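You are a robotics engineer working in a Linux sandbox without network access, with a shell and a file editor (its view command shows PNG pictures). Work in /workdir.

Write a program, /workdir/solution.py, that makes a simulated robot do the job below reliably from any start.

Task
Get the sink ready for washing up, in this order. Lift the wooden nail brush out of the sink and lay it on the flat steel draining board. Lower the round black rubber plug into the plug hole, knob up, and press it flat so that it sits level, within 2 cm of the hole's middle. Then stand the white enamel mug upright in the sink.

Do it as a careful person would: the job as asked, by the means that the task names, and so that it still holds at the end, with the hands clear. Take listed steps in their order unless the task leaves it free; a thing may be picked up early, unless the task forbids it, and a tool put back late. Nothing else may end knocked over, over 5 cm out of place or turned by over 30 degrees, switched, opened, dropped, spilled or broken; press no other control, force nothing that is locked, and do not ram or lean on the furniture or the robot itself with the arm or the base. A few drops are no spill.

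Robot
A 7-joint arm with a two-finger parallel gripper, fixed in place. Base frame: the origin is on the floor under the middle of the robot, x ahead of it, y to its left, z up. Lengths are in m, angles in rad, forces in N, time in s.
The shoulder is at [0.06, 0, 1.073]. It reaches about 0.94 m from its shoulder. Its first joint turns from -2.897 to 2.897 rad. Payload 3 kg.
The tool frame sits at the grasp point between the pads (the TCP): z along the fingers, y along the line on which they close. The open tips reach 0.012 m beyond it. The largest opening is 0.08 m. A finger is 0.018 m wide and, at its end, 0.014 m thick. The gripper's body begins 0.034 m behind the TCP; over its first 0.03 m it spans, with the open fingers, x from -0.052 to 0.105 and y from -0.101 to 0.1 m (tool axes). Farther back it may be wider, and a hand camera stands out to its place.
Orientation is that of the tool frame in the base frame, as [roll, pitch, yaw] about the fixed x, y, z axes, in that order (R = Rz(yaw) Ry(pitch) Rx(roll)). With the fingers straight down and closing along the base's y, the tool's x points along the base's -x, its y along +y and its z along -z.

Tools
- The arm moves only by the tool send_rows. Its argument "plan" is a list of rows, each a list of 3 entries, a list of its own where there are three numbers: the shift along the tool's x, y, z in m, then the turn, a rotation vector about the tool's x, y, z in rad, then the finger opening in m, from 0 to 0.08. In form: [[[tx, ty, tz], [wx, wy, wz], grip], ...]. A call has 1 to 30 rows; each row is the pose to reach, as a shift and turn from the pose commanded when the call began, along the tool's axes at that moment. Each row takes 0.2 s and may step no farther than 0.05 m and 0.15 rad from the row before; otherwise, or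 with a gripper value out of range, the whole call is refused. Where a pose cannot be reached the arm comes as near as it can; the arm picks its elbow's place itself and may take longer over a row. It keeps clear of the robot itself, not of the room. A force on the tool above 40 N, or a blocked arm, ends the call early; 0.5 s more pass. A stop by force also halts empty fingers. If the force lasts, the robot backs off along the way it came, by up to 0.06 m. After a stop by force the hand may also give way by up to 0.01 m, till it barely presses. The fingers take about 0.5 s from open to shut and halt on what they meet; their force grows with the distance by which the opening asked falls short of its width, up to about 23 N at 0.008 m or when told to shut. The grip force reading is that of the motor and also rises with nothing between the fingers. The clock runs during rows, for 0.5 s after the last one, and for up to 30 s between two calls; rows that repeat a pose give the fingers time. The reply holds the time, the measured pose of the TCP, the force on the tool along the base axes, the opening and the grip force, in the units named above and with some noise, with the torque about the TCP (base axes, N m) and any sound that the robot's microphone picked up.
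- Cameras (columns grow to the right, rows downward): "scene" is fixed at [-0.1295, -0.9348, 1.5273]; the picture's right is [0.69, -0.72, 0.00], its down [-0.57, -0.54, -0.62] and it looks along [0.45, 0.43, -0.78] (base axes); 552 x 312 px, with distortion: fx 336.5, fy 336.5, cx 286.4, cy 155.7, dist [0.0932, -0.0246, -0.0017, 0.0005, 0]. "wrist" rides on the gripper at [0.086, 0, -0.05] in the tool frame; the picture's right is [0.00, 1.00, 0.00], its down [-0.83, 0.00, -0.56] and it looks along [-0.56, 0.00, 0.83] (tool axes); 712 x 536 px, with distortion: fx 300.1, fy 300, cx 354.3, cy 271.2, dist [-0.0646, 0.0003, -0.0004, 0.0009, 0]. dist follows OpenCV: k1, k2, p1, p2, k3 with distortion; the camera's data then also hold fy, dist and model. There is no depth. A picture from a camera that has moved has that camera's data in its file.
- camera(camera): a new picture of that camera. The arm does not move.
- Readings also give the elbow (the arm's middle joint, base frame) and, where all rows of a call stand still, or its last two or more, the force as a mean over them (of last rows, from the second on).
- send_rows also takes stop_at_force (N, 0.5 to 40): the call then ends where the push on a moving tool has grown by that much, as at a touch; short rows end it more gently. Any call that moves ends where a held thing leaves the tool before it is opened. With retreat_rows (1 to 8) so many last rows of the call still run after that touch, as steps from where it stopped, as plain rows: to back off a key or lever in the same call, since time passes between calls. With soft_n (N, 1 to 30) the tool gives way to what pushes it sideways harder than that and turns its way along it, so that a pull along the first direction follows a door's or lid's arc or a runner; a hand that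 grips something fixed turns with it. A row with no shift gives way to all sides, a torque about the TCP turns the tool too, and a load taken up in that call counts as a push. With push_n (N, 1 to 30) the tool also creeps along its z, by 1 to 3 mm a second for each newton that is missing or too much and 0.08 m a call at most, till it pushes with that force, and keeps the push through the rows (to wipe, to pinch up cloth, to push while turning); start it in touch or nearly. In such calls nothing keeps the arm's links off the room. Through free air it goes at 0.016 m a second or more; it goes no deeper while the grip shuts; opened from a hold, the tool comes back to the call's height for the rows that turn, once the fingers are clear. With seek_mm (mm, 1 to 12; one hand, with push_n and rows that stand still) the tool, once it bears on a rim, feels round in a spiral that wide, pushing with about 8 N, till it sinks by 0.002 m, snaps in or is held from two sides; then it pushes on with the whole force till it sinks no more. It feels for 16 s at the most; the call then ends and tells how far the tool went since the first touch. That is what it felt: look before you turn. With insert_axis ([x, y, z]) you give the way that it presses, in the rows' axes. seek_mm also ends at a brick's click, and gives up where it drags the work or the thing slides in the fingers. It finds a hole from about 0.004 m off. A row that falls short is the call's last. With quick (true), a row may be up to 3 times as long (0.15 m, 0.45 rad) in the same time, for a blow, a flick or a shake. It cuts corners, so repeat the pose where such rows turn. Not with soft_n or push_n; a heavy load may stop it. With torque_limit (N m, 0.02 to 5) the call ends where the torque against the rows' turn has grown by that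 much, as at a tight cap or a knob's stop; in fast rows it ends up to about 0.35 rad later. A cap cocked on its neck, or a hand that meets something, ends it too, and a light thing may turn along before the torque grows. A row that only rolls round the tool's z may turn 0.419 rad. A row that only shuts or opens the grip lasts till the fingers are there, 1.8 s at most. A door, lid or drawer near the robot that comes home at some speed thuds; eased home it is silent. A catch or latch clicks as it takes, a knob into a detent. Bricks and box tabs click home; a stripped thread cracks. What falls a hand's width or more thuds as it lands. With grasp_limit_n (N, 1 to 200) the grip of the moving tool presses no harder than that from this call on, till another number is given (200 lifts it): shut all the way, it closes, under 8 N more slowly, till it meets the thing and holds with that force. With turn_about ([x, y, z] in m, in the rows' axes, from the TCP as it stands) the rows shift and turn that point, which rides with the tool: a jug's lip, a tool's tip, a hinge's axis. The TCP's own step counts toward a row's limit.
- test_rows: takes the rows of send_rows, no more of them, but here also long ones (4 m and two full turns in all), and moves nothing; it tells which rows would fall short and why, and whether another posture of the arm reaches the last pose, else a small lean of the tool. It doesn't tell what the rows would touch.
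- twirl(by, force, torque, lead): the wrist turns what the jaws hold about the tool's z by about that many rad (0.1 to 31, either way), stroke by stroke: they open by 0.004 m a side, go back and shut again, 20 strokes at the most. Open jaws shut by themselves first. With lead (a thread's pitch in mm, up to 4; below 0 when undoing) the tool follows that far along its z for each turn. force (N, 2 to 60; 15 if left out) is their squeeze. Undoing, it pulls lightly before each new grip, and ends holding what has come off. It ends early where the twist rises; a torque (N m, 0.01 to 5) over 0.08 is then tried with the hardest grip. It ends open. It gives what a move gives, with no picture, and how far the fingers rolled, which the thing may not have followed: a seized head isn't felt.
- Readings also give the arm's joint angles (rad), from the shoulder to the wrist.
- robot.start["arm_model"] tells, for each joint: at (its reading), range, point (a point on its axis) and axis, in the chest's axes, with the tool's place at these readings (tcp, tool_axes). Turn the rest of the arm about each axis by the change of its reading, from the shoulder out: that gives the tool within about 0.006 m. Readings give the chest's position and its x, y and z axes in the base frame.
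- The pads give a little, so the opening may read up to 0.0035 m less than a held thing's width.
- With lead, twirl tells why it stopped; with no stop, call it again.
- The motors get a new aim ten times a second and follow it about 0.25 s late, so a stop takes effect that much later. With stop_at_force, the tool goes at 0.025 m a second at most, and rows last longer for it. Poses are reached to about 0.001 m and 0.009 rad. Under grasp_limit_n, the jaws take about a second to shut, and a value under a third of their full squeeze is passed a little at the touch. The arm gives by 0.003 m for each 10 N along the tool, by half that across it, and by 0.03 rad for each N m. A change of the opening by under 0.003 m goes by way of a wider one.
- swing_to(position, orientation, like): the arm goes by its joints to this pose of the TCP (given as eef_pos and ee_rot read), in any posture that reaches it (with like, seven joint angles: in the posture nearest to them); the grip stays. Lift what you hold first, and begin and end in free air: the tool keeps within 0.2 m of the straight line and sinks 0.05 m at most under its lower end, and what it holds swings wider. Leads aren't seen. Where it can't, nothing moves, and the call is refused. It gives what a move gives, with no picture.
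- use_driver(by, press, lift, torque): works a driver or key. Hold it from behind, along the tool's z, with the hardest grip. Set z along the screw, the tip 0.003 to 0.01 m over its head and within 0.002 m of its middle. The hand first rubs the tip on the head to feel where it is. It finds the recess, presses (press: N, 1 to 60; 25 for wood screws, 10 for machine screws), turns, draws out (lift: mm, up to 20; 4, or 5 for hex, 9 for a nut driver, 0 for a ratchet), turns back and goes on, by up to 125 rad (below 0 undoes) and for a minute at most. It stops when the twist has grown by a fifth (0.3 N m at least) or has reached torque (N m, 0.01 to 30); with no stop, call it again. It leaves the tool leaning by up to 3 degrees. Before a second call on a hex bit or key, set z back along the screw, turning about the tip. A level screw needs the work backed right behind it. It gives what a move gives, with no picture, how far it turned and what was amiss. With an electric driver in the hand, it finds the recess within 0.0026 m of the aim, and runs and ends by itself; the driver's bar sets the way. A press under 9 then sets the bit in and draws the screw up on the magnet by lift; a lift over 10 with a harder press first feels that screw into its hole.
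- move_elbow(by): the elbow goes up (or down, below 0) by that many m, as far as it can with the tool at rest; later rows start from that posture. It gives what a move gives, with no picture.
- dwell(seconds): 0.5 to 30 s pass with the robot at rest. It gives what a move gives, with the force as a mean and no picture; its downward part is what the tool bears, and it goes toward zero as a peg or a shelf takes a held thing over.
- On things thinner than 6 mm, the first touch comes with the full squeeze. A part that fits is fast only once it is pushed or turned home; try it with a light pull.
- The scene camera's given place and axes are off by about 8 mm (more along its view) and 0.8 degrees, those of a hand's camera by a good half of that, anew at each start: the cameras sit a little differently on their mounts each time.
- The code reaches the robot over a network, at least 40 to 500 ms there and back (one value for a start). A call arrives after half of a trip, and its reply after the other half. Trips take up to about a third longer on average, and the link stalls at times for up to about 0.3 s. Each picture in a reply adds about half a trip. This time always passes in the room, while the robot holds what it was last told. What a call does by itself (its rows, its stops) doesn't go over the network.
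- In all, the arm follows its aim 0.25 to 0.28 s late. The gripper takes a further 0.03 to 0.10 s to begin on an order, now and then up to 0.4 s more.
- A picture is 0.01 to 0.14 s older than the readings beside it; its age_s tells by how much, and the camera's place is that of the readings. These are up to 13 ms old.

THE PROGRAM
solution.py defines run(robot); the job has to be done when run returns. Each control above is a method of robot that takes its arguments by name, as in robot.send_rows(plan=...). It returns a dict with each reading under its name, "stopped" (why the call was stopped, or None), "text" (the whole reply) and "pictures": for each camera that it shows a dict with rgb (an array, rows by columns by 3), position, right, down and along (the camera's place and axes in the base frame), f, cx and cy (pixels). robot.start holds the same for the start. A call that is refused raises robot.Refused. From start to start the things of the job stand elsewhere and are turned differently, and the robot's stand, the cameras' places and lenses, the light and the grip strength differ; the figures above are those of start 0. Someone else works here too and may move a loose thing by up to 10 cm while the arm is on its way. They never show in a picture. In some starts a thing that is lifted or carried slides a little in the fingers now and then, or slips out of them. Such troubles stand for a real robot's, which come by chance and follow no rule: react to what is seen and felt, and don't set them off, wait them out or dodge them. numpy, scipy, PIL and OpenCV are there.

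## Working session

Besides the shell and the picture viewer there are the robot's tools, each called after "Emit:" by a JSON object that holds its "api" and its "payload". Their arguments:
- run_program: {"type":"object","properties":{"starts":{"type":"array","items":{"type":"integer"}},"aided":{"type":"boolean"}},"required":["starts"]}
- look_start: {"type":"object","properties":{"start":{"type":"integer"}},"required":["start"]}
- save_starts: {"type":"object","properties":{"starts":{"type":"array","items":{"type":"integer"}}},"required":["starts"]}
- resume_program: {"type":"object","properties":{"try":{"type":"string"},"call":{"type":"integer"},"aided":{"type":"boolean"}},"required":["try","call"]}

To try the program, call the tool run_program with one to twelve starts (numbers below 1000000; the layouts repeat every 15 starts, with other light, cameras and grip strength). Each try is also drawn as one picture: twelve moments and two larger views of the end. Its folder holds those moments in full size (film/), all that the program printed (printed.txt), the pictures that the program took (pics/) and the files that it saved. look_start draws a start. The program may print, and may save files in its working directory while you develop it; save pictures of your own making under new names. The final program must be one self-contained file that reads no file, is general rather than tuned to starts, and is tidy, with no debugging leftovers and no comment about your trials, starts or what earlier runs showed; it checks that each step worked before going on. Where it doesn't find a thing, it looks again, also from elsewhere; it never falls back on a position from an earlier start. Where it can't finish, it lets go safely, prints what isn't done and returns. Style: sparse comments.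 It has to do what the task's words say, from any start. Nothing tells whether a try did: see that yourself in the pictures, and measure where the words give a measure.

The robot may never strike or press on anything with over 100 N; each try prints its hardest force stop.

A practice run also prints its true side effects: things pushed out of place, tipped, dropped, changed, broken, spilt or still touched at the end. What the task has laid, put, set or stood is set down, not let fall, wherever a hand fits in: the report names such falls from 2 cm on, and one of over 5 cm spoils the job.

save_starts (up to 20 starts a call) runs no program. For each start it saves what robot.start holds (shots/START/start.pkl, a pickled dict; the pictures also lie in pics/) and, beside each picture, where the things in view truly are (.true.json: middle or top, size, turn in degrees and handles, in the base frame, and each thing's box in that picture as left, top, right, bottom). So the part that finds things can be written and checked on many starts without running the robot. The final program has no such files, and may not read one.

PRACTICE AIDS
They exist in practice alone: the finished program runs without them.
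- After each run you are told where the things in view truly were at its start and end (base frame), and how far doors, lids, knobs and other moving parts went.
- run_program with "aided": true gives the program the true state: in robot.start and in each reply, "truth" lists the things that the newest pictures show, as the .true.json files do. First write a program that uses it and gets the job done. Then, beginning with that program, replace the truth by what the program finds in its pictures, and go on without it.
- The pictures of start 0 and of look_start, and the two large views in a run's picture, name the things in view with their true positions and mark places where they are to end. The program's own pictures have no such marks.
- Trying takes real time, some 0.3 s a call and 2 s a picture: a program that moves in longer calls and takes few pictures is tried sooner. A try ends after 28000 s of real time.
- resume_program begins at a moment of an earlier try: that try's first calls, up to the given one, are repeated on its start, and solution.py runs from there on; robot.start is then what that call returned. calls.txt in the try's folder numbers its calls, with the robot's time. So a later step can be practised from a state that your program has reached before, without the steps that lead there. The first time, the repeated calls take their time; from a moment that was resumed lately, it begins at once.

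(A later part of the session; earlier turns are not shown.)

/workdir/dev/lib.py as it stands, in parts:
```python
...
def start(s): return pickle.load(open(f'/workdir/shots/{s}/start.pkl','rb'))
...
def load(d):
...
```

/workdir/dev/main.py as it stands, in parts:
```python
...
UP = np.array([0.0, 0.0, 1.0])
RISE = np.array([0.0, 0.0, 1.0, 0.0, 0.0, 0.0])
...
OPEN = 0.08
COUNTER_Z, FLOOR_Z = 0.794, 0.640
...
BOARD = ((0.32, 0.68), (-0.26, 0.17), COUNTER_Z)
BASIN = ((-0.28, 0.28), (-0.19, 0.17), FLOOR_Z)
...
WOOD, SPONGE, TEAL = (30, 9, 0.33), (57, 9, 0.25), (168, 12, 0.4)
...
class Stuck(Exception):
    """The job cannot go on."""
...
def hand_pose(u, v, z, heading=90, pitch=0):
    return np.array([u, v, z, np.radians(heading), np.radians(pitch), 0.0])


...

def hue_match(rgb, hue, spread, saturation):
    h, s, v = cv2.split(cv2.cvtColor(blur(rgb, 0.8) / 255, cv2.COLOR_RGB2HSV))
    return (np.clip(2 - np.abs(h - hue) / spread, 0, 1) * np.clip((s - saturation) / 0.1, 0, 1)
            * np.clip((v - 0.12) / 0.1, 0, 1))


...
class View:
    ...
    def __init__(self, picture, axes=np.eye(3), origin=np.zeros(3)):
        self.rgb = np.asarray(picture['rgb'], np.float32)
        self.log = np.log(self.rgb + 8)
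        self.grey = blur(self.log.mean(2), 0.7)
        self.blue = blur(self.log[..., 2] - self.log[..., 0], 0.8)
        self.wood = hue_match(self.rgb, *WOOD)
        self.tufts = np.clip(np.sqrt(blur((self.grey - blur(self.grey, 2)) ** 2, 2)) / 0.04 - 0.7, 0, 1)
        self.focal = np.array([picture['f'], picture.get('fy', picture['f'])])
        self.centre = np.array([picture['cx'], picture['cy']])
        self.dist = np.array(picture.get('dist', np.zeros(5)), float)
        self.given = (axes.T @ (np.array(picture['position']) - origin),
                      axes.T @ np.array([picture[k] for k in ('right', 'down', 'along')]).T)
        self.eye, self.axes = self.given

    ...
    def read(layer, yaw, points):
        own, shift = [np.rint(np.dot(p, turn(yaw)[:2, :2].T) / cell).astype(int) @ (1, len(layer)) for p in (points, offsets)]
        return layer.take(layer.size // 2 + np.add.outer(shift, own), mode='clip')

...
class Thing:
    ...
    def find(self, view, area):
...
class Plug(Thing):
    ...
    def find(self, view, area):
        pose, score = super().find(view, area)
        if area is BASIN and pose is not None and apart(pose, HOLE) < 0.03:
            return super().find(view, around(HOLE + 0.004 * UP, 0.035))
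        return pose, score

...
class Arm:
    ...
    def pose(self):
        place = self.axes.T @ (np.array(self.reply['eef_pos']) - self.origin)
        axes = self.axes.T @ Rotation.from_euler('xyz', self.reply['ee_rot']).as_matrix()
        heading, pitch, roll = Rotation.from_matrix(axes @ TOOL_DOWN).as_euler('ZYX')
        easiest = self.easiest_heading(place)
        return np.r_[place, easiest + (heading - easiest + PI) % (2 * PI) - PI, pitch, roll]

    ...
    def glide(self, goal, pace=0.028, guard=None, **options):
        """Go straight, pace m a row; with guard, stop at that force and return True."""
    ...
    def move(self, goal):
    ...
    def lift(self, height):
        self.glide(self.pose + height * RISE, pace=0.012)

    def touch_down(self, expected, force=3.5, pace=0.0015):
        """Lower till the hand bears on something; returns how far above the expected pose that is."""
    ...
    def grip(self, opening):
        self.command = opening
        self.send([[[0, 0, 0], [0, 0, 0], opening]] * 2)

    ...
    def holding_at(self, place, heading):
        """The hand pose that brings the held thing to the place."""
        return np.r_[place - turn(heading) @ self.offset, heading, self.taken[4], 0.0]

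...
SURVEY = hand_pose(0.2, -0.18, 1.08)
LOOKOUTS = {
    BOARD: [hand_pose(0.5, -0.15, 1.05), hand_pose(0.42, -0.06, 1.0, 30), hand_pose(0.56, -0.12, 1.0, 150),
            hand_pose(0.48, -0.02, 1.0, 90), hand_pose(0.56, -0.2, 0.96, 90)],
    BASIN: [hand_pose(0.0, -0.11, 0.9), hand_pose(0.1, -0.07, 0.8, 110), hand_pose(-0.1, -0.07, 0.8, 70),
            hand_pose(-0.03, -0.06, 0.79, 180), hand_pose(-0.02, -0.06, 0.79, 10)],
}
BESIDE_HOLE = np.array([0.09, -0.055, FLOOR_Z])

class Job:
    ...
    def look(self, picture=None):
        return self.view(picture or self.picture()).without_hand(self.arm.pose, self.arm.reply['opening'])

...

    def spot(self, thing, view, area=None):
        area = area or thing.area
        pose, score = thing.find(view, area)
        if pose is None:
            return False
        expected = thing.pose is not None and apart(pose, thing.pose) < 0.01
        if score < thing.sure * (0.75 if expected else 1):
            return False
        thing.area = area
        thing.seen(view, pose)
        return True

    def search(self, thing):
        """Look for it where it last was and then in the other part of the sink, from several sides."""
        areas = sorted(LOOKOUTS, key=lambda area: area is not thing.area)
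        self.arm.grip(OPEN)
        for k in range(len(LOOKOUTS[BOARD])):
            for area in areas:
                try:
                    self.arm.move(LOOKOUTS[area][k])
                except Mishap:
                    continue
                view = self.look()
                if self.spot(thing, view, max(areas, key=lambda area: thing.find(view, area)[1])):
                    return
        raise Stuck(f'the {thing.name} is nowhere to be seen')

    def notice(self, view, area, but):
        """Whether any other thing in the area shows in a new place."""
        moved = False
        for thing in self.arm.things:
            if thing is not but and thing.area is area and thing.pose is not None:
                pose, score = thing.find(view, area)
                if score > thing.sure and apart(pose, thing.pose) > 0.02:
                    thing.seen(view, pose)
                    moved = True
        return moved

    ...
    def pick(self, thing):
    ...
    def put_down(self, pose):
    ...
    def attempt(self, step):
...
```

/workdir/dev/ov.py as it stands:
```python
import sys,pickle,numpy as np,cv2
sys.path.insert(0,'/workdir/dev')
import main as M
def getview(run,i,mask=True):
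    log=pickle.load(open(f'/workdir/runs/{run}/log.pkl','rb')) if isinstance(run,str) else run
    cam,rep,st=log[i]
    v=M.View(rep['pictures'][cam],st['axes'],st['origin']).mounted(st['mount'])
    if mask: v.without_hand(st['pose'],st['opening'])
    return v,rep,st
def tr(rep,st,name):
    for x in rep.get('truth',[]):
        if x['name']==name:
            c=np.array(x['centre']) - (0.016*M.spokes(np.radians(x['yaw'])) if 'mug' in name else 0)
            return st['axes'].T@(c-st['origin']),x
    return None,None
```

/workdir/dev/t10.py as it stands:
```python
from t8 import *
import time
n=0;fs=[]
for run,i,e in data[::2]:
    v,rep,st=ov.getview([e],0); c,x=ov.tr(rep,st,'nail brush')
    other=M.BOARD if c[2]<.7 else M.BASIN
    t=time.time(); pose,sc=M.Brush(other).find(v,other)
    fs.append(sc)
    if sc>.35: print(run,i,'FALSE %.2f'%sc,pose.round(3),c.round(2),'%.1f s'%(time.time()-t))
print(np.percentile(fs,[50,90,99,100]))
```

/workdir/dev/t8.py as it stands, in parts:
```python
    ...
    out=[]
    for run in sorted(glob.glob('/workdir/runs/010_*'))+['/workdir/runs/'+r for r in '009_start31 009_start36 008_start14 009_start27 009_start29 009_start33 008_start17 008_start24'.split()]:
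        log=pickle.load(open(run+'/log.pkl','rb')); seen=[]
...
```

Emit:
{"api": "run_program", "payload": {"starts": [57,58,59,60,61,62], "aided": true}}

```text
start 57: the program ran to its end; ended at 102 s after 47 calls; force stops 0; side effects: none; picture: runs/013_start57/film.png
truly, at the start (base frame, m): nail brush middle [0.55, -0.414, 0.657], turned -135.0 degrees; draining board top [0.156, -0.728, 0.794], turned -135.0 degrees; sink plug middle [0.141, -0.629, 0.808], turned -135.0 degrees; plug hole top [0.542, -0.406, 0.632], turned -135.0 degrees; enamel mug middle [0.173, -0.764, 0.834], turned 87.0 degrees; sink top [0.55, -0.414, 0.64], turned -135.0 degrees; tap spout middle [0.567, -0.567, 0.961], turned to 0.0 degrees (shut 0.0, open 40.0); tap lever middle [0.543, -0.699, 0.928], turned to -0.0 degrees (shut 0.0, open 80.0)
truly, at the end (base frame, m): nail brush middle [0.013, -0.737, 0.812], turned 135.0 degrees; draining board top [0.156, -0.728, 0.794], turned -135.0 degrees; sink plug middle [0.141, -0.629, 0.808], turned -135.0 degrees; plug hole top [0.542, -0.406, 0.632], turned -135.0 degrees; enamel mug middle [0.173, -0.764, 0.834], turned 87.0 degrees; sink top [0.55, -0.414, 0.64], turned -135.0 degrees; sink drawer middle [0.105, -0.701, 0.68], slid to 0.0 (shut 0.0, open 0.33); hand gel pump middle [0.343, -0.949, 1.019], slid to -0.0 (shut 0.0, open 0.012); dish soap cap middle [0.395, -0.908, 0.964], turned -147.0 degrees; foam soap pump middle [0.296, -1.012, 0.947], slid to -0.0 (shut 0.0, open 0.014); hand gel bottle middle [0.346, -0.954, 0.896], turned -135.0 degrees; dish soap bottle middle [0.395, -0.908, 0.876], turned -147.0 degrees
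truly, parts that move: tap spout turns from 0 (shut) to 40 (open) degrees: 0 at the start, 0 to 0 on the way, 0 at the end; tap lever turns from 0 (shut) to 80 (open) degrees: -0 at the start, -0 to -0 on the way, -0 at the end; sink drawer slides from 0 (shut) to 330 (open) mm: 0 at the start, 0 to 0 on the way, 0 at the end; hand gel pump slides from 0 (shut) to 12 (open) mm: -0 at the start, -0 to -0 on the way, -0 at the end; foam soap pump slides from 0 (shut) to 14 (open) mm: -0 at the start, -0 to -0 on the way, -0 at the end; stickered sink door turns from 0 (shut) to 88 (open) degrees: 0 at the start, 0 to 0 on the way, 0 at the end; centre sink door turns from 0 (shut) to 100 (open) degrees: 0 at the start, 0 to 0 on the way, 0 at the end
TEST DROP brush [ 0.11 -0.17  0.83  3.32  0.   -0.08]
Trying again: the brush slipped out of the fingers.
The sink is ready.

start 58: the program ran to its end; ended at 130 s after 54 calls; force stops 0; side effects: none; picture: runs/013_start58/film.png
truly, at the start (base frame, m): nail brush middle [0.379, 0.586, 0.657], turned -45.0 degrees; draining board top [0.693, 0.191, 0.794], turned -45.0 degrees; sink plug middle [0.594, 0.177, 0.808], turned -45.0 degrees; plug hole top [0.37, 0.577, 0.632], turned -45.0 degrees; enamel mug middle [0.83, 0.209, 0.834], turned 86.0 degrees; sink top [0.379, 0.586, 0.64], turned -45.0 degrees; tap spout middle [0.532, 0.603, 0.961], turned to 0.0 degrees (shut 0.0, open 40.0)
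truly, at the end (base frame, m): nail brush middle [0.69, 0.299, 0.811], turned -86.0 degrees; draining board top [0.693, 0.191, 0.794], turned -45.0 degrees; sink plug middle [0.594, 0.177, 0.808], turned -45.0 degrees; plug hole top [0.37, 0.577, 0.632], turned -45.0 degrees; enamel mug middle [0.83, 0.209, 0.834], turned 86.0 degrees; sink top [0.379, 0.586, 0.64], turned -45.0 degrees; sink drawer middle [0.665, 0.141, 0.68], slid to 0.0 (shut 0.0, open 0.33); hand gel pump middle [0.914, 0.379, 1.019], slid to -0.0 (shut 0.0, open 0.012); dish soap cap middle [0.872, 0.43, 0.964], turned -57.0 degrees; foam soap pump middle [0.977, 0.332, 0.947], slid to -0.0 (shut 0.0, open 0.014); hand gel bottle middle [0.918, 0.382, 0.896], turned -45.0 degrees; dish soap bottle middle [0.872, 0.43, 0.876], turned -57.0 degrees
truly, parts that move: tap spout turns from 0 (shut) to 40 (open) degrees: 0 at the start, 0 to 0 on the way, 0 at the end; tap lever turns from 0 (shut) to 80 (open) degrees: -0 at the start, -0 to -0 on the way, -0 at the end; sink drawer slides from 0 (shut) to 330 (open) mm: 0 at the start, 0 to 0 on the way, 0 at the end; hand gel pump slides from 0 (shut) to 12 (open) mm: -0 at the start, -0 to -0 on the way, -0 at the end; foam soap pump slides from 0 (shut) to 14 (open) mm: -0 at the start, -0 to -0 on the way, -0 at the end; centre sink door turns from 0 (shut) to 100 (open) degrees: 0 at the start, 0 to 0 on the way, 0 at the end
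TEST DROP brush [ 0.29 -0.02  0.84  1.87  0.    0.15]
Trying again: the brush slipped out of the fingers.
The sink is ready.

start 59: the program ran to its end; ended at 135 s after 53 calls; force stops 0; side effects: nail brush was dropped, not set down; nail brush was let fall 16 cm into its place; picture: runs/013_start59/film.png
truly, at the start (base frame, m): nail brush middle [0.682, 0.096, 0.657], turned -90.0 degrees; draining board top [0.625, -0.405, 0.794], turned -90.0 degrees; sink plug middle [0.511, -0.311, 0.808], turned 90.0 degrees; plug hole top [0.67, 0.096, 0.632], turned -90.0 degrees; enamel mug middle [0.628, -0.272, 0.834], turned 56.0 degrees; sink top [0.682, 0.096, 0.64], turned -90.0 degrees; tap spout middle [0.802, 0.0, 0.961], turned to 0.0 degrees (shut 0.0, open 40.0)
truly, at the end (base frame, m): nail brush middle [0.515, -0.107, 0.657], turned -45.0 degrees; draining board top [0.625, -0.405, 0.794], turned -90.0 degrees; sink plug middle [0.511, -0.311, 0.808], turned 90.0 degrees; plug hole top [0.67, 0.096, 0.632], turned -90.0 degrees; enamel mug middle [0.628, -0.272, 0.834], turned 56.0 degrees; sink top [0.682, 0.096, 0.64], turned -90.0 degrees; sink drawer middle [0.57, -0.421, 0.68], slid to 0.0 (shut 0.0, open 0.33); hand gel pump middle [0.914, -0.429, 1.019], slid to -0.0 (shut 0.0, open 0.012); dish soap cap middle [0.921, -0.363, 0.964], turned -102.0 degrees; foam soap pump middle [0.925, -0.507, 0.947], slid to -0.0 (shut 0.0, open 0.014); hand gel bottle middle [0.919, -0.43, 0.896], turned -90.0 degrees; dish soap bottle middle [0.921, -0.363, 0.876], turned -102.0 degrees
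truly, parts that move: tap spout turns from 0 (shut) to 40 (open) degrees: 0 at the start, 0 to 0 on the way, 0 at the end; tap lever turns from 0 (shut) to 80 (open) degrees: -0 at the start, -0 to -0 on the way, -0 at the end; sink drawer slides from 0 (shut) to 330 (open) mm: 0 at the start, 0 to 0 on the way, 0 at the end; hand gel pump slides from 0 (shut) to 12 (open) mm: -0 at the start, -0 to -0 on the way, -0 at the end; foam soap pump slides from 0 (shut) to 14 (open) mm: -0 at the start, -0 to -0 on the way, -0 at the end
TEST DROP brush [ 0.19 -0.18  0.82  3.02  0.   -0.02]
Trying again: the brush slipped out of the fingers.
Giving up: the brush is nowhere to be seen.
Not done: the brush is not laid on the draining board; the plug is not pressed into the plug hole; the mug is not standing in the sink.

start 60: the program ran to its end; ended at 106 s after 46 calls; force stops 0; side effects: none; picture: runs/013_start60/film.png
truly, at the start (base frame, m): nail brush middle [0.586, -0.379, 0.657], turned -135.0 degrees; draining board top [0.191, -0.693, 0.794], turned -135.0 degrees; sink plug middle [0.177, -0.594, 0.808], turned -135.0 degrees; plug hole top [0.577, -0.37, 0.632], turned -135.0 degrees; enamel mug middle [0.091, -0.709, 0.834], turned -62.0 degrees; sink top [0.586, -0.379, 0.64], turned -135.0 degrees; sink drawer middle [0.141, -0.665, 0.68], slid to 0.0 (shut 0.0, open 0.33)
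truly, at the end (base frame, m): nail brush middle [0.317, -0.657, 0.812], turned 135.0 degrees; draining board top [0.191, -0.693, 0.794], turned -135.0 degrees; sink plug middle [0.177, -0.594, 0.808], turned -135.0 degrees; plug hole top [0.577, -0.37, 0.632], turned -135.0 degrees; enamel mug middle [0.091, -0.709, 0.834], turned -62.0 degrees; sink top [0.586, -0.379, 0.64], turned -135.0 degrees; hand gel pump middle [0.379, -0.914, 1.019], slid to -0.0 (shut 0.0, open 0.012); dish soap cap middle [0.43, -0.873, 0.964], turned -147.0 degrees; foam soap pump middle [0.332, -0.977, 0.947], slid to -0.0 (shut 0.0, open 0.014); hand gel bottle middle [0.382, -0.918, 0.896], turned -135.0 degrees; dish soap bottle middle [0.43, -0.872, 0.876], turned -147.0 degrees
truly, parts that move: sink drawer slides from 0 (shut) to 330 (open) mm: 0 at the start, 0 to 0 on the way, 0 at the end; tap spout turns from 0 (shut) to 40 (open) degrees: 0 at the start, 0 to 0 on the way, 0 at the end; tap lever turns from 0 (shut) to 80 (open) degrees: -0 at the start, -0 to -0 on the way, -0 at the end; hand gel pump slides from 0 (shut) to 12 (open) mm: -0 at the start, -0 to -0 on the way, -0 at the end; foam soap pump slides from 0 (shut) to 14 (open) mm: -0 at the start, -0 to -0 on the way, -0 at the end
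TEST DROP brush [ 0.27 -0.04  0.82  1.31  0.   -0.19]
Trying again: the brush slipped out of the fingers.
The sink is ready.

start 61: the program ran to its end; ended at 108 s after 51 calls; force stops 0; side effects: none; picture: runs/013_start61/film.png
truly, at the start (base frame, m): nail brush middle [0.55, -0.344, 0.657], turned -135.0 degrees; draining board top [0.156, -0.658, 0.794], turned -135.0 degrees; sink plug middle [0.142, -0.559, 0.808], turned -135.0 degrees; plug hole top [0.542, -0.335, 0.632], turned -135.0 degrees; enamel mug middle [0.258, -0.671, 0.834], turned 62.0 degrees; sink top [0.55, -0.344, 0.64], turned -135.0 degrees; tap spout middle [0.567, -0.497, 0.961], turned to 0.0 degrees (shut 0.0, open 40.0)
truly, at the end (base frame, m): nail brush middle [0.087, -0.678, 0.811], turned 136.0 degrees; draining board top [0.156, -0.658, 0.794], turned -135.0 degrees; sink plug middle [0.142, -0.559, 0.808], turned -135.0 degrees; plug hole top [0.542, -0.335, 0.632], turned -135.0 degrees; enamel mug middle [0.258, -0.671, 0.834], turned 62.0 degrees; sink top [0.55, -0.344, 0.64], turned -135.0 degrees; sink drawer middle [0.105, -0.63, 0.68], slid to 0.0 (shut 0.0, open 0.33); hand gel pump middle [0.343, -0.879, 1.019], slid to -0.0 (shut 0.0, open 0.012); dish soap cap middle [0.395, -0.837, 0.964], turned -147.0 degrees; foam soap pump middle [0.296, -0.941, 0.947], slid to -0.0 (shut 0.0, open 0.014); hand gel bottle middle [0.346, -0.883, 0.896], turned -135.0 degrees; dish soap bottle middle [0.395, -0.837, 0.876], turned -147.0 degrees
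truly, parts that move: tap spout turns from 0 (shut) to 40 (open) degrees: 0 at the start, 0 to 0 on the way, 0 at the end; tap lever turns from 0 (shut) to 80 (open) degrees: -0 at the start, -0 to -0 on the way, -0 at the end; sink drawer slides from 0 (shut) to 330 (open) mm: 0 at the start, 0 to 0 on the way, 0 at the end; hand gel pump slides from 0 (shut) to 12 (open) mm: -0 at the start, -0 to -0 on the way, -0 at the end; foam soap pump slides from 0 (shut) to 14 (open) mm: -0 at the start, -0 to -0 on the way, -0 at the end
TEST DROP brush [ 0.18 -0.19  0.83  2.84  0.    0.12]
Trying again: the brush slipped out of the fingers.
The sink is ready.

start 62: the program ran to its end; ended at 133 s after 59 calls; force stops 0; side effects: none; picture: runs/013_start62/film.png
truly, at the start (base frame, m): nail brush middle [0.379, 0.515, 0.657], turned -45.0 degrees; draining board top [0.693, 0.12, 0.794], turned -45.0 degrees; sink plug middle [0.665, 0.105, 0.808], turned 136.0 degrees; plug hole top [0.371, 0.506, 0.632], turned -45.0 degrees; enamel mug middle [0.821, 0.083, 0.834], turned 63.0 degrees; sink top [0.379, 0.515, 0.64], turned -45.0 degrees; tap spout middle [0.532, 0.532, 0.961], turned to 0.0 degrees (shut 0.0, open 40.0); tap lever middle [0.664, 0.507, 0.928], turned to -0.0 degrees (shut 0.0, open 80.0); sponge tray middle [0.756, 0.447, 0.825], turned -43.0 degrees; yellow sponge middle [0.775, 0.419, 0.817]
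truly, at the end (base frame, m): nail brush middle [0.657, 0.246, 0.811], turned -135.0 degrees; draining board top [0.693, 0.12, 0.794], turned -45.0 degrees; sink plug middle [0.665, 0.105, 0.808], turned 136.0 degrees; plug hole top [0.371, 0.506, 0.632], turned -45.0 degrees; enamel mug middle [0.821, 0.083, 0.834], turned 63.0 degrees; sink top [0.379, 0.515, 0.64], turned -45.0 degrees; sink drawer middle [0.666, 0.07, 0.68], slid to 0.0 (shut 0.0, open 0.33); hand gel pump middle [0.914, 0.308, 1.019], slid to -0.0 (shut 0.0, open 0.012); dish soap cap middle [0.873, 0.359, 0.964], turned -57.0 degrees; foam soap pump middle [0.977, 0.261, 0.947], slid to -0.0 (shut 0.0, open 0.014); hand gel bottle middle [0.918, 0.311, 0.896], turned -45.0 degrees; dish soap bottle middle [0.873, 0.359, 0.876], turned -57.0 degrees
truly, parts that move: tap spout turns from 0 (shut) to 40 (open) degrees: 0 at the start, 0 to 0 on the way, 0 at the end; tap lever turns from 0 (shut) to 80 (open) degrees: -0 at the start, -0 to -0 on the way, -0 at the end; sink drawer slides from 0 (shut) to 330 (open) mm: 0 at the start, 0 to 0 on the way, 0 at the end; hand gel pump slides from 0 (shut) to 12 (open) mm: -0 at the start, -0 to -0 on the way, -0 at the end; foam soap pump slides from 0 (shut) to 14 (open) mm: -0 at the start, -0 to -0 on the way, -0 at the end
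Trying again: the brush slipped out of the fingers.
Trying again: the brush slipped out of the fingers.
The sink is ready.
```

```bash
cd /workdir && grep -n "" runs/013_start58/trace.txt | cut -c1-170 | sed -n 34,80p; echo; grep -n "" runs/013_start59/trace.txt | cut -c1-170 | grep -v "grip\|None"| sed -n 28,100p; cd dev; python3 - <<'E'
import ov,main as M,numpy as np,cv2,pickle
L=pickle.load(open('/workdir/runs/013_start59/log.pkl','rb'))
t=[]
for i in range(7,len(L)):
    v,rep,st=ov.getview(L,i)
    if st['pose'][0]<.3: t.append(cv2.resize(np.uint8(v.rgb),None,fx=.7,fy=.7))
while len(t)%3: t.append(0*t[0])
cv2.imwrite('/tmp/m.png',np.vstack([np.hstack(t[i:i+3]) for i in range(0,len(t),3)])[...,::-1])
E
```

```text
34:  47.9 grip 0.074 0.0743 0.1
35:  50.1 glide [0.0786, -0.06, 0.7112, 188.1, 27.3, 0.0] err [-0.5, -0.3, 0.4, -0.0, 1.0, -2.0]  [0.6, -0.3, -0.1] 0.0743
36:  53.5 glide [0.0786, -0.06, 0.74, 187.5, -27.5, 0.0] err [0.7, 1.1, 0.6, -1.8, 2.0, 3.6]  [0.4, -0.5, -0.3] 0.0743
37:  55.4 glide [0.0796, 0.0471, 0.712, 187.5, -27.5, 0.0] err [-0.2, 0.2, -1.5, -0.8, -2.0, 1.6]  [-0.1, 0.6, 0.3] 0.0743
38:  58.6 glide [0.0796, 0.0471, 0.667, 187.5, -27.5, 0.0] err [0.5, 0.2, 1.0, 0.2, -5.0, 1.6]  [0.2, 0.6, -0.7] 0.0743
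39:  60.3 grip 0.0 0.0359 26.1
40:  61.9 glide [0.0801, 0.0474, 0.7032, 187.5, -27.8, -0.0] err [-0.9, -0.3, -0.6, -0.0, 0.0, 2.0]  [0.1, -0.2, -0.1] 0.0359
41:  66.7 glide [0.2881, -0.018, 0.92, 107.4, 0.0, 8.6] err [-0.6, -1.7, 0.8, -3.6, 2.0, -4.0]  [0.2, -0.1, 0.3] 0.0359
42:  68.3 glide [0.2881, -0.018, 0.8439, 107.4, 0.0, 8.6] err [0.0, 0.5, 0.1, -1.6, -7.0, -1.0]  [0.4, 0.4, -1.0] 0.0359
43:  74.6 grip 0.074 0.0738 0.2
44:  75.8 grip 0.08 0.0797 0.1
45:  77.8 glide [0.2881, -0.0174, 0.8942, 107.3, -0.4, 8.6] err [-0.3, 0.3, -0.5, 0.0, 0.0, 0.0]  [0.5, -0.4, 0.3] 0.0797
46:  77.8 recovered
47:  79.0 grip 0.08 0.0797 0.0
48:  82.3 glide [0.0, -0.11, 0.9, 90.0, 0.0, 0.0] err [-0.2, -0.8, 1.0, 2.2, 7.0, -0.4]  [0.6, 0.6, 0.0] 0.0797
49:  82.3 pic 8
50:  82.3 find brush [0.1388, -0.1345, 0.64, 145.1] 0.82 terr [0.2 1.1] tilt 180 cpu 0.7
51:  82.3 find brush None 0.00  cpu 0.0
52:  82.3 find brush [0.1388, -0.1345, 0.64, 145.1] 0.82 terr [0.2 1.1] tilt 180 cpu 0.6
53:  85.4 grip 0.08 0.0797 0.0
54:  85.4 choose [0.1265, -0.1259, 0.661, 127.9, 27.5, 0.0] cpu 0.2
55:  88.7 glide [0.1265, -0.1259, 0.706, 127.9, 27.5, 0.0] err [0.6, 0.5, -0.8, -0.0, -2.0, -0.4]  [0.0, 0.1, -1.0] 0.0797
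56:  88.7 pic 9
57:  88.7 find brush [0.1399, -0.136, 0.64, 147.2] 0.51 terr [ 1.3 -0.4] tilt 180 cpu 0.6
58:  88.7 choose [0.1273, -0.1279, 0.665, 112.8, 27.5, 9.7] cpu 0.7
59:  92.0 grip 0.074 0.0738 0.1
60:  95.0 glide [0.14, -0.07, 0.71, 90.0, 0.0, 0.0] err [0.0, -0.5, 0.6, -1.8, 2.0, 3.6]  [0.3, 0.2, 0.1] 0.0738
61:  97.7 glide [0.1273, -0.1279, 0.71, 112.8, 27.5, 9.7] err [-0.3, 0.5, -0.4, -2.5, -2.0, -7.4]  [0.2, -0.5, -0.2] 0.0738
62: 101.1 glide [0.1273, -0.1279, 0.665, 112.8, 27.5, 9.7] err [0.0, -0.3, 0.3, 0.5, 3.0, -0.4]  [0.3, 0.0, -0.5] 0.0738
63: 102.5 grip 0.0 0.0357 25.8
64: 104.1 glide [0.1272, -0.1283, 0.7004, 112.9, 27.7, 9.8] err [0.3, -0.3, -0.5, -1.0, -0.0, -1.0]  [-0.3, 0.0, 0.0] 0.0357
65: 104.1 choose [0.4175, 0.0165, 0.8194, 135.0, 27.7, 0.0] cpu 0.2
66: 108.1 glide [0.14, -0.07, 0.8594, 90.0, 0.0, 0.0] err [0.5, -0.1, 0.8, 0.2, -6.0, 5.6]  [0.6, -0.1, -1.0] 0.0357
67: 111.3 glide [0.4175, 0.0165, 0.8594, 135.0, 27.7, 0.0] err [0.2, -0.5, -0.3, -3.2, 6.0, 0.6]  [0.3, -0.8, -0.4] 0.0357
68: 111.3 pic 10
69: 111.3 find plug [0.441, -0.1401, 0.794, 0.0] 1.20 terr [ 0.5 -0.3] tilt 0 cpu 0.4
70: 111.3 find mug [0.4683, -0.0195, 0.794, 0.0] 0.04 terr [-128.2  -56.1] tilt 0 cpu 0.2
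71: 117.5 glide [0.4175, 0.0165, 0.8114, 135.0, 27.7, 0.0] err [0.0, 0.5, 10.7, -0.2, 1.0, 3.6] TOUCH [-0.9, -0.2, -0.1] 0.0357
72: 118.8 glide [0.4175, 0.0165, 0.8114, 135.0, 27.7, 0.0] err [0.0, 0.5, 10.7, -0.2, 1.0, 3.6] TOUCH [0.3, 0.0, 0.6] 0.0357
73: 118.8 touch_down above 2.7
74: 120.4 glide [0.4175, 0.0165, 0.8114, 135.0, 27.7, 0.0] err [-0.0, 0.5, 10.6, -0.2, 1.0, 3.6] TOUCH [-0.6, 0.6, 0.0] 0.0357
75: 120.4 touch_down above 2.6
76: 121.8 grip 0.074 0.0745 0.1
77: 123.6 glide [0.4174, 0.0171, 0.867, 135.0, 27.8, 0.2] err [-0.1, 0.6, -0.3, 0.0, 0.0, 0.0]  [0.5, -0.2, 0.4] 0.0745
78: 125.0 grip 0.08 0.0801 0.2
79: 125.0 pic 11
80: 125.0 find brush [0.4221, 0.0178, 0.794, 138.6] 0.53 terr [-1.1  3.3] tilt 180 cpu 0.7

29:  38.4 choose [-0.0015, 0.0, 0.663, 178.6, 9.7, 0.0] cpu 0.1
31:  43.8 glide [-0.0015, 0.0, 0.663, 178.6, 9.7, 0.0] err [-0.8, 0.4, 0.0, 2.8, -8.0, 1.6]  [-1.0, 0.3, 0.1] 0.0737
33:  46.3 glide [-0.0023, 0.0004, 0.6982, 178.6, 9.3, 0.1] err [1.4, -0.6, 0.1, 0.0, 0.0, -2.0]  [0.5, 0.6, 0.0] 0.0357
34:  49.5 glide [0.1858, -0.1795, 0.86, 178.6, 9.3, -0.0] err [-2.7, -1.1, 0.2, -5.0, 4.0, 2.0]  [-1.2, 0.6, -0.4] 0.0357
35:  50.8 glide [0.1858, -0.1795, 0.8236, 172.9, 0.0, -1.4] err [0.7, 0.9, 0.2, -2.1, -3.0, -0.9]  [-0.2, 0.2, -0.5] 0.0357
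38:  59.2 glide [0.1864, -0.1786, 0.8738, 172.8, -0.2, -1.4] err [-0.2, 0.0, 0.2, 0.0, 0.0, 0.0]  [0.6, 0.8, -0.3] 0.08
39:  59.2 recovered
41:  64.4 glide [0.0, -0.11, 0.9, 90.0, 0.0, 0.0] err [-0.2, -1.0, -1.2, 1.6, 3.0, -5.6]  [0.5, 0.0, -0.6] 0.08
42:  64.4 pic 7
43:  64.4 find brush [0.2086, -0.1617, 0.64, 45.0] 0.53 terr [6.9 7.3] tilt 180 cpu 0.8
45:  64.4 find brush [0.2086, -0.1617, 0.64, 45.0] 0.53 terr [6.9 7.3] tilt 180 cpu 0.7
46:  70.7 glide [0.5, -0.15, 1.05, 90.0, 0.0, 0.0] err [0.9, 1.0, -2.0, 5.6, -7.0, 3.6]  [-0.7, 0.4, -0.9] 0.08
47:  70.7 pic 8
48:  70.7 find brush [0.1955, -0.1406, 0.64, 5.7] 0.07 terr [-6.2 28.4] tilt 180 cpu 0.5
49:  70.7 find brush [0.3197, -0.1541, 0.794, -8.2] 0.02 terr [118.   14.9] tilt 180 cpu 0.7
50:  70.7 find brush [0.1955, -0.1406, 0.64, 5.7] 0.07 terr [-6.2 28.4] tilt 180 cpu 0.5
51:  77.0 glide [0.1, -0.07, 0.8, 110.0, 0.0, 0.0] err [-0.3, -0.0, 0.8, -3.5, 6.0, 1.6]  [0.9, -0.2, 0.4] 0.08
52:  77.0 pic 9
53:  77.0 find brush [0.2039, -0.1656, 0.64, 44.3] 0.36 terr [2.2 3.4] tilt 180 cpu 0.5
55:  77.0 find brush [0.2039, -0.1656, 0.64, 44.3] 0.36 terr [2.2 3.4] tilt 180 cpu 0.5
56:  82.3 glide [0.42, -0.06, 1.0, 30.0, 0.0, 0.0] err [0.9, 0.1, -0.6, -1.4, 2.0, 1.6]  [-0.5, 0.1, 0.2] 0.08
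57:  82.3 pic 10
59:  82.3 find brush [0.4478, 0.1095, 0.794, 65.6] 0.32 terr [246.  278.5] tilt 180 cpu 0.5
60:  82.3 find brush [0.4478, 0.1095, 0.794, 65.6] 0.32 terr [246.  278.5] tilt 180 cpu 0.5
61:  88.4 glide [-0.1, -0.07, 0.8, 90.0, 0.0, 0.0] err [0.2, -0.8, -0.4, 1.6, -3.0, 1.6]  [-0.1, 0.5, -0.3] 0.08
62:  90.1 glide [-0.1, -0.07, 0.8, 70.0, 0.0, 0.0] err [-0.0, -0.4, -0.2, 3.5, 2.0, 0.6]  [-0.4, 0.5, -0.1] 0.08
63:  90.1 pic 11
64:  90.1 find brush [0.1435, -0.1465, 0.64, 24.5] 0.10 terr [-58.2  22.5] tilt 180 cpu 0.6
66:  90.1 find brush [0.1435, -0.1465, 0.64, 24.5] 0.10 terr [-58.2  22.5] tilt 180 cpu 0.6
67:  97.2 glide [0.56, -0.12, 1.0, 150.0, 0.0, 0.0] err [-1.1, -2.3, 3.0, -3.6, 2.0, -1.6]  [0.8, -0.4, -0.5] 0.08
68:  97.2 pic 12
70:  97.2 find brush [0.651, 0.0848, 0.794, 87.1] 0.08 terr [449.3 253.8] tilt 180 cpu 0.5
71:  97.2 find brush [0.651, 0.0848, 0.794, 87.1] 0.08 terr [449.3 253.8] tilt 180 cpu 0.5
72: 104.0 glide [-0.03, -0.12, 0.79, 180.0, 0.0, 0.0] err [-0.3, 0.4, -1.6, -3.2, 8.0, -0.4]  [-0.3, 0.4, 0.3] 0.08
73: 105.4 glide [-0.03, -0.06, 0.79, 180.0, 0.0, 0.0] err [-0.5, -0.0, 0.3, 2.8, -9.0, 1.6]  [1.3, -0.1, 0.0] 0.08
74: 105.4 pic 13
75: 105.4 find brush [0.0465, -0.0121, 0.64, -6.1] 0.01 terr [-155.2  156.9] tilt 180 cpu 0.4
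77: 105.4 find brush [0.0465, -0.0121, 0.64, -6.1] 0.01 terr [-155.2  156.9] tilt 180 cpu 0.4
78: 105.4 route 0.025 2 cpu 1.0
79: 108.7 glide [-0.0305, -0.12, 0.7903, 180.2, -0.5, 0.1] err [0.9, -0.1, -0.8, -0.0, -0.0, -1.0]  [0.2, -0.8, 0.2] 0.08
80: 113.7 glide [0.48, -0.02, 1.0, 90.0, 0.0, 0.0] err [-0.9, 0.0, 2.3, 3.6, 0.0, -1.6]  [0.4, -0.9, -0.2] 0.08
81: 113.7 pic 14
82: 113.7 find brush [0.2011, -0.1711, 0.64, 68.1] 0.31 terr [-0.6 -2.1] tilt 180 cpu 0.5
83: 113.7 find brush [0.3354, -0.1252, 0.794, 7.9] 0.13 terr [133.7  43.8] tilt 180 cpu 0.4
84: 113.7 find brush [0.2011, -0.1711, 0.64, 68.1] 0.31 terr [-0.6 -2.1] tilt 180 cpu 0.5
85: 120.2 glide [-0.02, -0.12, 0.79, 10.0, 0.0, 0.0] err [-0.8, 1.4, -1.0, -0.3, -3.0, -0.4]  [-0.5, -0.3, -0.3] 0.08
86: 121.6 glide [-0.02, -0.06, 0.79, 10.0, 0.0, 0.0] err [0.5, 0.4, 0.3, -0.3, -3.0, -1.6]  [0.0, 0.3, 0.0] 0.08
87: 121.6 pic 15
88: 121.6 find brush [0.2061, -0.1312, 0.64, 167.0] 0.15 terr [ 4.4 37.8] tilt 180 cpu 0.4
90: 121.6 find brush [0.2061, -0.1312, 0.64, 167.0] 0.15 terr [ 4.4 37.8] tilt 180 cpu 0.4
91: 127.5 glide [0.14, -0.07, 0.92, 90.0, 0.0, 0.0] err [1.0, -0.6, -1.4, 1.6, -2.0, 5.6]  [0.5, -0.7, -0.6] 0.08
92: 131.5 glide [0.56, -0.2, 0.96, 90.0, 0.0, 0.0] err [-0.5, -1.9, 1.0, -3.4, 0.0, 0.4]  [0.0, -0.5, 0.4] 0.08
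93: 131.5 pic 16
94: 131.5 find brush [0.0205, -0.0701, 0.64, 167.0] 0.02 terr [-181.2   98.9] tilt 180 cpu 0.5
95: 131.5 find brush [0.4109, -0.1557, 0.794, 105.9] 0.01 terr [209.2  13.3] tilt 180 cpu 0.4
96: 131.5 find brush [0.0205, -0.0701, 0.64, 167.0] 0.02 terr [-181.2   98.9] tilt 180 cpu 0.5
97: 134.8 glide [0.5, -0.15, 1.05, 90.0, 0.0, 0.0] err [0.4, -0.3, -0.4, -1.4, 0.0, -1.6]  [0.9, -0.1, -0.1] 0.08
```

View /tmp/m.png

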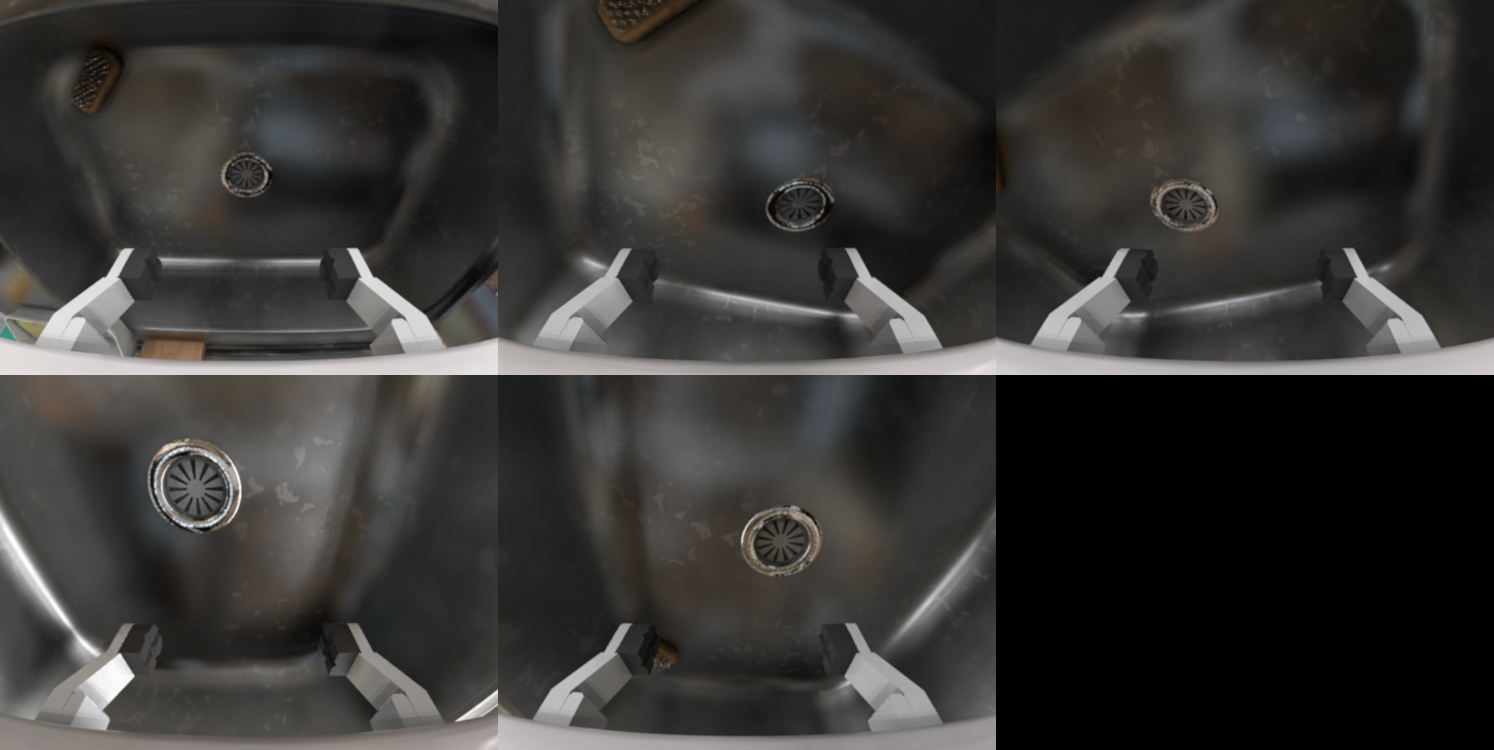

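```bash
cd /workdir/dev && python3 - <<'E'
s=open('main.py').read()
def rep(a,b,n=1):
    global s
    assert s.count(a)==n,(a,s.count(a)); s=s.replace(a,b)
rep("""def hue_match(rgb, hue, spread, saturation):""","""def hue_match(rgb, hue, spread, saturation, shade=0.12):""")
rep("np.clip((v - 0.12) / 0.1, 0, 1))","np.clip((v - shade) / (0.8 * shade), 0, 1))")
rep("self.wood = hue_match(self.rgb, *WOOD)","self.wood = hue_match(self.rgb, *WOOD, shade=0.06)")
a=s.index("LOOKOUTS = {"); b=s.index("BESIDE_HOLE =")
s=s[:a]+"""LOOKOUTS = {
    BOARD: [hand_pose(0.5, -0.15, 1.05), hand_pose(0.42, -0.06, 1.0, 30), hand_pose(0.56, -0.12, 1.0, 150),
            hand_pose(0.48, -0.02, 1.0), hand_pose(0.56, -0.2, 0.96), hand_pose(0.4, -0.2, 0.96)],
    BASIN: [hand_pose(0.0, -0.11, 0.9), hand_pose(0.16, -0.12, 0.87), hand_pose(-0.14, -0.12, 0.87),
            hand_pose(-0.03, -0.06, 0.79, 180), hand_pose(0.1, -0.06, 0.79, 10), hand_pose(-0.1, -0.04, 0.79, 70)],
}
"""+s[b:]
a=s.index("    def search(self, thing):"); b=s.index("    def notice(")
s=s[:a]+'''    def search(self, thing):
        """Look for it where it last was and in the other part of the sink, from more and more sides."""
        areas = sorted(LOOKOUTS, key=lambda area: area is not thing.area)
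        self.arm.grip(OPEN)
        for k, lookout in enumerate(itertools.chain(*zip(*[LOOKOUTS[area] for area in areas]))):
            with suppress(Mishap):
                self.arm.move(lookout)
                view = self.look()
                if self.spot(thing, view, max(areas, key=lambda area: thing.find(view, area)[1]), lenient=k > 1):
                    return
        raise Stuck(f'the {thing.name} is nowhere to be seen')

'''+s[b:]
rep("def spot(self, thing, view, area=None):","def spot(self, thing, view, area=None, lenient=False):")
rep("(0.75 if expected else 1)","(0.75 if expected or lenient else 1)")
open('main.py','w').write(s)
E
sed -i "s#sorted(glob.glob('/workdir/runs/010_\*'))#sorted(glob.glob('/workdir/runs/01[03]_*'))#" t8.py; rm /tmp/brush_views.pkl; python3 -c "import t8"; (python3 t8.py > /tmp/a.txt &  python3 t10.py; wait; cat /tmp/a.txt)
cat > towall.py <<'E'


_run2 = run
def run(robot):
    rng = np.random.default_rng(int(np.asarray(robot.start['pictures']['wrist']['rgb']).sum()))
    def short(self):
        arm, brush = self.arm, self.brush
        self.attempt(self.find_sink); self.attempt(self.survey)
        self.attempt(lambda: self.pick(brush))
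        place, heading, push, way = [((0.15, rng.uniform(-0.08, 0.0)), 90, 0, (0.12, 0)), ((rng.uniform(0.0, 0.14), -0.08), 180, 200, (0, -0.02)),
                               ((0.16, -0.07), 100, 20, (0.095, -0.03))][rng.choice(KINDS)]
        self.put_down(arm.holding_at((*place, FLOOR_Z), np.radians(heading)))
        arm.grip(0.0)
        p = np.r_[brush.pose[:3] + 0.048 * UP, np.radians(push), -0.45, 0]
        arm.move(p + 0.04 * RISE); arm.touch_down(p, pace=0.002)
        arm.glide(arm.pose + (*way, 0, 0, 0, 0), pace=0.006, push_n=5)
        arm.lift(0.04)
        print('TEST PUSHED', brush.pose.round(3), way)
        brush.pose = None
        self.attempt(self.lay_brush); self.undone = []
    work, Job.work = Job.work, short
    try:
        _run2(robot)
    finally:
        Job.work = work
E
cd .. && cat dev/main.py dev/debug.py dev/towall.py > solution.py && echo "KINDS = [0, 2]" >> solution.py
```

```text
010_start40 7 FALSE 0.47 [ 0.321 -0.144  0.794  0.081] [ 0.19 -0.09  0.66] 0.7 s
[0.         0.10215926 0.25895815 0.47483358]
270
010_start41 17 180 err 6.1 sc 0.76 1 d 0.26
010_start41 19 180 err 12.8 sc 0.69 1 d 0.30
010_start42 20 180 err 11.3 sc 0.62 1 d 0.20
010_start42 25 180 err 21.7 sc 0.68 2 d 0.32
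010_start45 9 90 err 10.6 sc 0.82 2 d 0.34
010_start45 10 90 err 9.1 sc 0.80 2 d 0.13
010_start45 12 90 err 6.0 sc 0.81 2 d 0.13
010_start45 16 90 err 9.4 sc 0.87 2 d 0.39
010_start45 18 90 err 10.8 sc 0.87 2 d 0.27
010_start45 20 90 err 14.4 sc 0.75 0 d 0.37
010_start45 22 90 err 11.2 sc 0.82 2 d 0.27
013_start57 7 90 err 7.5 sc 0.73 2 d 0.34
013_start57 8 90 err 8.3 sc 0.81 2 d 0.13
013_start57 10 90 err 9.2 sc 0.77 2 d 0.13
013_start59 7 180 err 9.0 sc 0.82 1 d 0.36
013_start60 7 90 err 9.6 sc 0.81 2 d 0.36
013_start60 8 90 err 8.7 sc 0.82 2 d 0.13
013_start60 10 90 err 5.8 sc 0.81 2 d 0.13
013_start62 12 180 err 7.5 sc 0.72 1 d 0.12
008_start17 4 0 err 6.4 sc 0.81 0 d 0.23
008_start24 5 0 err 10.9 sc 0.73 2 d 0.21
0 near 29 err med/p90/max [1.9 3.4 4.7] score min/p10/med [0.7  0.77 0.81] att ok 1.0
0 far 71 err med/p90/max [ 2.   4.4 10.9] score min/p10/med [0.67 0.73 0.8 ] att ok 0.99
1 near 33 err med/p90/max [2.2 4.  7.5] score min/p10/med [0.51 0.6  0.74] att ok 1.0
1 far 20 err med/p90/max [ 3.  11.5 21.7] score min/p10/med [0.62 0.69 0.76] att ok 0.95
2 near 6 err med/p90/max [8.5 9.2 9.2] score min/p10/med [0.77 0.78 0.81] att ok 1.0
2 far 7 err med/p90/max [10.6 12.5 14.4] score min/p10/med [0.73 0.74 0.82] att ok 0.86
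```

Emit:
{"api": "run_program", "payload": {"starts": [63,64,65], "aided": true}}

```text
start 63: the program ran to its end; ended at 82 s after 31 calls; force stops 0; side effects: none; picture: runs/014_start63/film.png
truly, at the start (base frame, m): nail brush middle [0.414, 0.55, 0.657], turned -45.0 degrees; draining board top [0.728, 0.156, 0.794], turned -45.0 degrees; sink plug middle [0.595, 0.152, 0.808], turned 135.0 degrees; plug hole top [0.406, 0.542, 0.632], turned -45.0 degrees; enamel mug middle [0.7, 0.219, 0.834], turned -108.0 degrees; sink top [0.414, 0.55, 0.64], turned -45.0 degrees
truly, at the end (base frame, m): nail brush middle [0.478, 0.385, 0.657], turned -125.0 degrees; draining board top [0.728, 0.156, 0.794], turned -45.0 degrees; sink plug middle [0.595, 0.152, 0.808], turned 135.0 degrees; plug hole top [0.406, 0.542, 0.632], turned -45.0 degrees; enamel mug middle [0.7, 0.219, 0.834], turned -108.0 degrees; sink top [0.414, 0.55, 0.64], turned -45.0 degrees; sink drawer middle [0.701, 0.105, 0.68], slid to 0.0 (shut 0.0, open 0.33); dish soap cap middle [0.908, 0.395, 0.964], turned -57.0 degrees; foam soap pump middle [1.012, 0.296, 0.947], slid to -0.0 (shut 0.0, open 0.014); hand gel bottle middle [0.953, 0.347, 0.896], turned -45.0 degrees; dish soap bottle middle [0.908, 0.395, 0.876], turned -57.0 degrees
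truly, parts that move: tap spout turns from 0 (shut) to 40 (open) degrees: 0 at the start, 0 to 0 on the way, 0 at the end; tap lever turns from 0 (shut) to 80 (open) degrees: -0 at the start, -0 to -0 on the way, -0 at the end; sink drawer slides from 0 (shut) to 330 (open) mm: 0 at the start, 0 to 0 on the way, 0 at the end; hand gel pump slides from 0 (shut) to 12 (open) mm: -0 at the start, -0 to -0 on the way, -0 at the end; foam soap pump slides from 0 (shut) to 14 (open) mm: -0 at the start, -0 to -0 on the way, -0 at the end; centre sink door turns from 0 (shut) to 100 (open) degrees: 0 at the start, 0 to 0 on the way, 0 at the end
Giving up: stopped in row 19: the arm was blocked; the commanded pose is now the measured one.
Not done: the brush is not laid on the draining board; the plug is not pressed into the plug hole; the mug is not standing in the sink.

start 64: the program ran to its end; ended at 93 s after 32 calls; force stops 0; side effects: none; picture: runs/014_start64/film.png
truly, at the start (base frame, m): nail brush middle [0.238, 0.656, 0.657], turned -45.0 degrees; draining board top [0.552, 0.262, 0.794], turned -45.0 degrees; sink plug middle [0.453, 0.247, 0.808], turned -45.0 degrees; plug hole top [0.229, 0.648, 0.632], turned -45.0 degrees; enamel mug middle [0.729, 0.297, 0.834], turned -136.0 degrees; sink top [0.238, 0.656, 0.64], turned -45.0 degrees; tap spout middle [0.391, 0.673, 0.961], turned to 0.0 degrees (shut 0.0, open 40.0)
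truly, at the end (base frame, m): nail brush middle [0.292, 0.5, 0.657], turned -136.0 degrees; draining board top [0.552, 0.262, 0.794], turned -45.0 degrees; sink plug middle [0.453, 0.247, 0.808], turned -45.0 degrees; plug hole top [0.229, 0.648, 0.632], turned -45.0 degrees; enamel mug middle [0.729, 0.297, 0.834], turned -136.0 degrees; sink top [0.238, 0.656, 0.64], turned -45.0 degrees; sink drawer middle [0.524, 0.211, 0.68], slid to 0.0 (shut 0.0, open 0.33); hand gel pump middle [0.773, 0.449, 1.019], slid to -0.0 (shut 0.0, open 0.012); dish soap cap middle [0.731, 0.501, 0.964], turned -57.0 degrees; foam soap pump middle [0.835, 0.402, 0.947], slid to -0.0 (shut 0.0, open 0.014); hand gel bottle middle [0.777, 0.452, 0.896], turned -45.0 degrees; dish soap bottle middle [0.731, 0.501, 0.876], turned -57.0 degrees
truly, parts that move: tap spout turns from 0 (shut) to 40 (open) degrees: 0 at the start, 0 to 0 on the way, 0 at the end; tap lever turns from 0 (shut) to 80 (open) degrees: -0 at the start, -0 to -0 on the way, -0 at the end; sink drawer slides from 0 (shut) to 330 (open) mm: 0 at the start, 0 to 0 on the way, 0 at the end; hand gel pump slides from 0 (shut) to 12 (open) mm: -0 at the start, -0 to -0 on the way, -0 at the end; foam soap pump slides from 0 (shut) to 14 (open) mm: -0 at the start, -0 to -0 on the way, -0 at the end
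Giving up: the arm fell short of its aim.
Not done: the brush is not laid on the draining board; the plug is not pressed into the plug hole; the mug is not standing in the sink.

start 65: the program ran to its end; ended at 100 s after 32 calls; force stops 0; side effects: none; picture: runs/014_start65/film.png
truly, at the start (base frame, m): nail brush middle [0.732, 0.096, 0.657], turned -90.0 degrees; draining board top [0.675, -0.405, 0.794], turned -90.0 degrees; sink plug middle [0.595, -0.345, 0.808], turned -90.0 degrees; plug hole top [0.72, 0.096, 0.632], turned -90.0 degrees; enamel mug middle [0.709, -0.452, 0.834], turned -86.0 degrees; sink top [0.732, 0.096, 0.64], turned -90.0 degrees
truly, at the end (base frame, m): nail brush middle [0.664, -0.078, 0.657], turned -179.0 degrees; draining board top [0.675, -0.405, 0.794], turned -90.0 degrees; sink plug middle [0.595, -0.345, 0.808], turned -90.0 degrees; plug hole top [0.72, 0.096, 0.632], turned -90.0 degrees; enamel mug middle [0.709, -0.452, 0.834], turned -86.0 degrees; sink top [0.732, 0.096, 0.64], turned -90.0 degrees; hand gel pump middle [0.964, -0.429, 1.019], slid to -0.0 (shut 0.0, open 0.012); dish soap cap middle [0.971, -0.363, 0.964], turned -102.0 degrees; foam soap pump middle [0.975, -0.506, 0.947], slid to -0.0 (shut 0.0, open 0.014); hand gel bottle middle [0.969, -0.43, 0.896], turned -90.0 degrees; dish soap bottle middle [0.971, -0.363, 0.876], turned -102.0 degrees
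truly, parts that move: tap spout turns from 0 (shut) to 40 (open) degrees: 0 at the start, 0 to 0 on the way, 0 at the end; tap lever turns from 0 (shut) to 80 (open) degrees: -0 at the start, -0 to -0 on the way, -0 at the end; hand gel pump slides from 0 (shut) to 12 (open) mm: -0 at the start, -0 to -0 on the way, -0 at the end; foam soap pump slides from 0 (shut) to 14 (open) mm: -0 at the start, -0 to -0 on the way, -0 at the end
Giving up: the arm fell short of its aim.
Not done: the brush is not laid on the draining board; the plug is not pressed into the plug hole; the mug is not standing in the sink.
```

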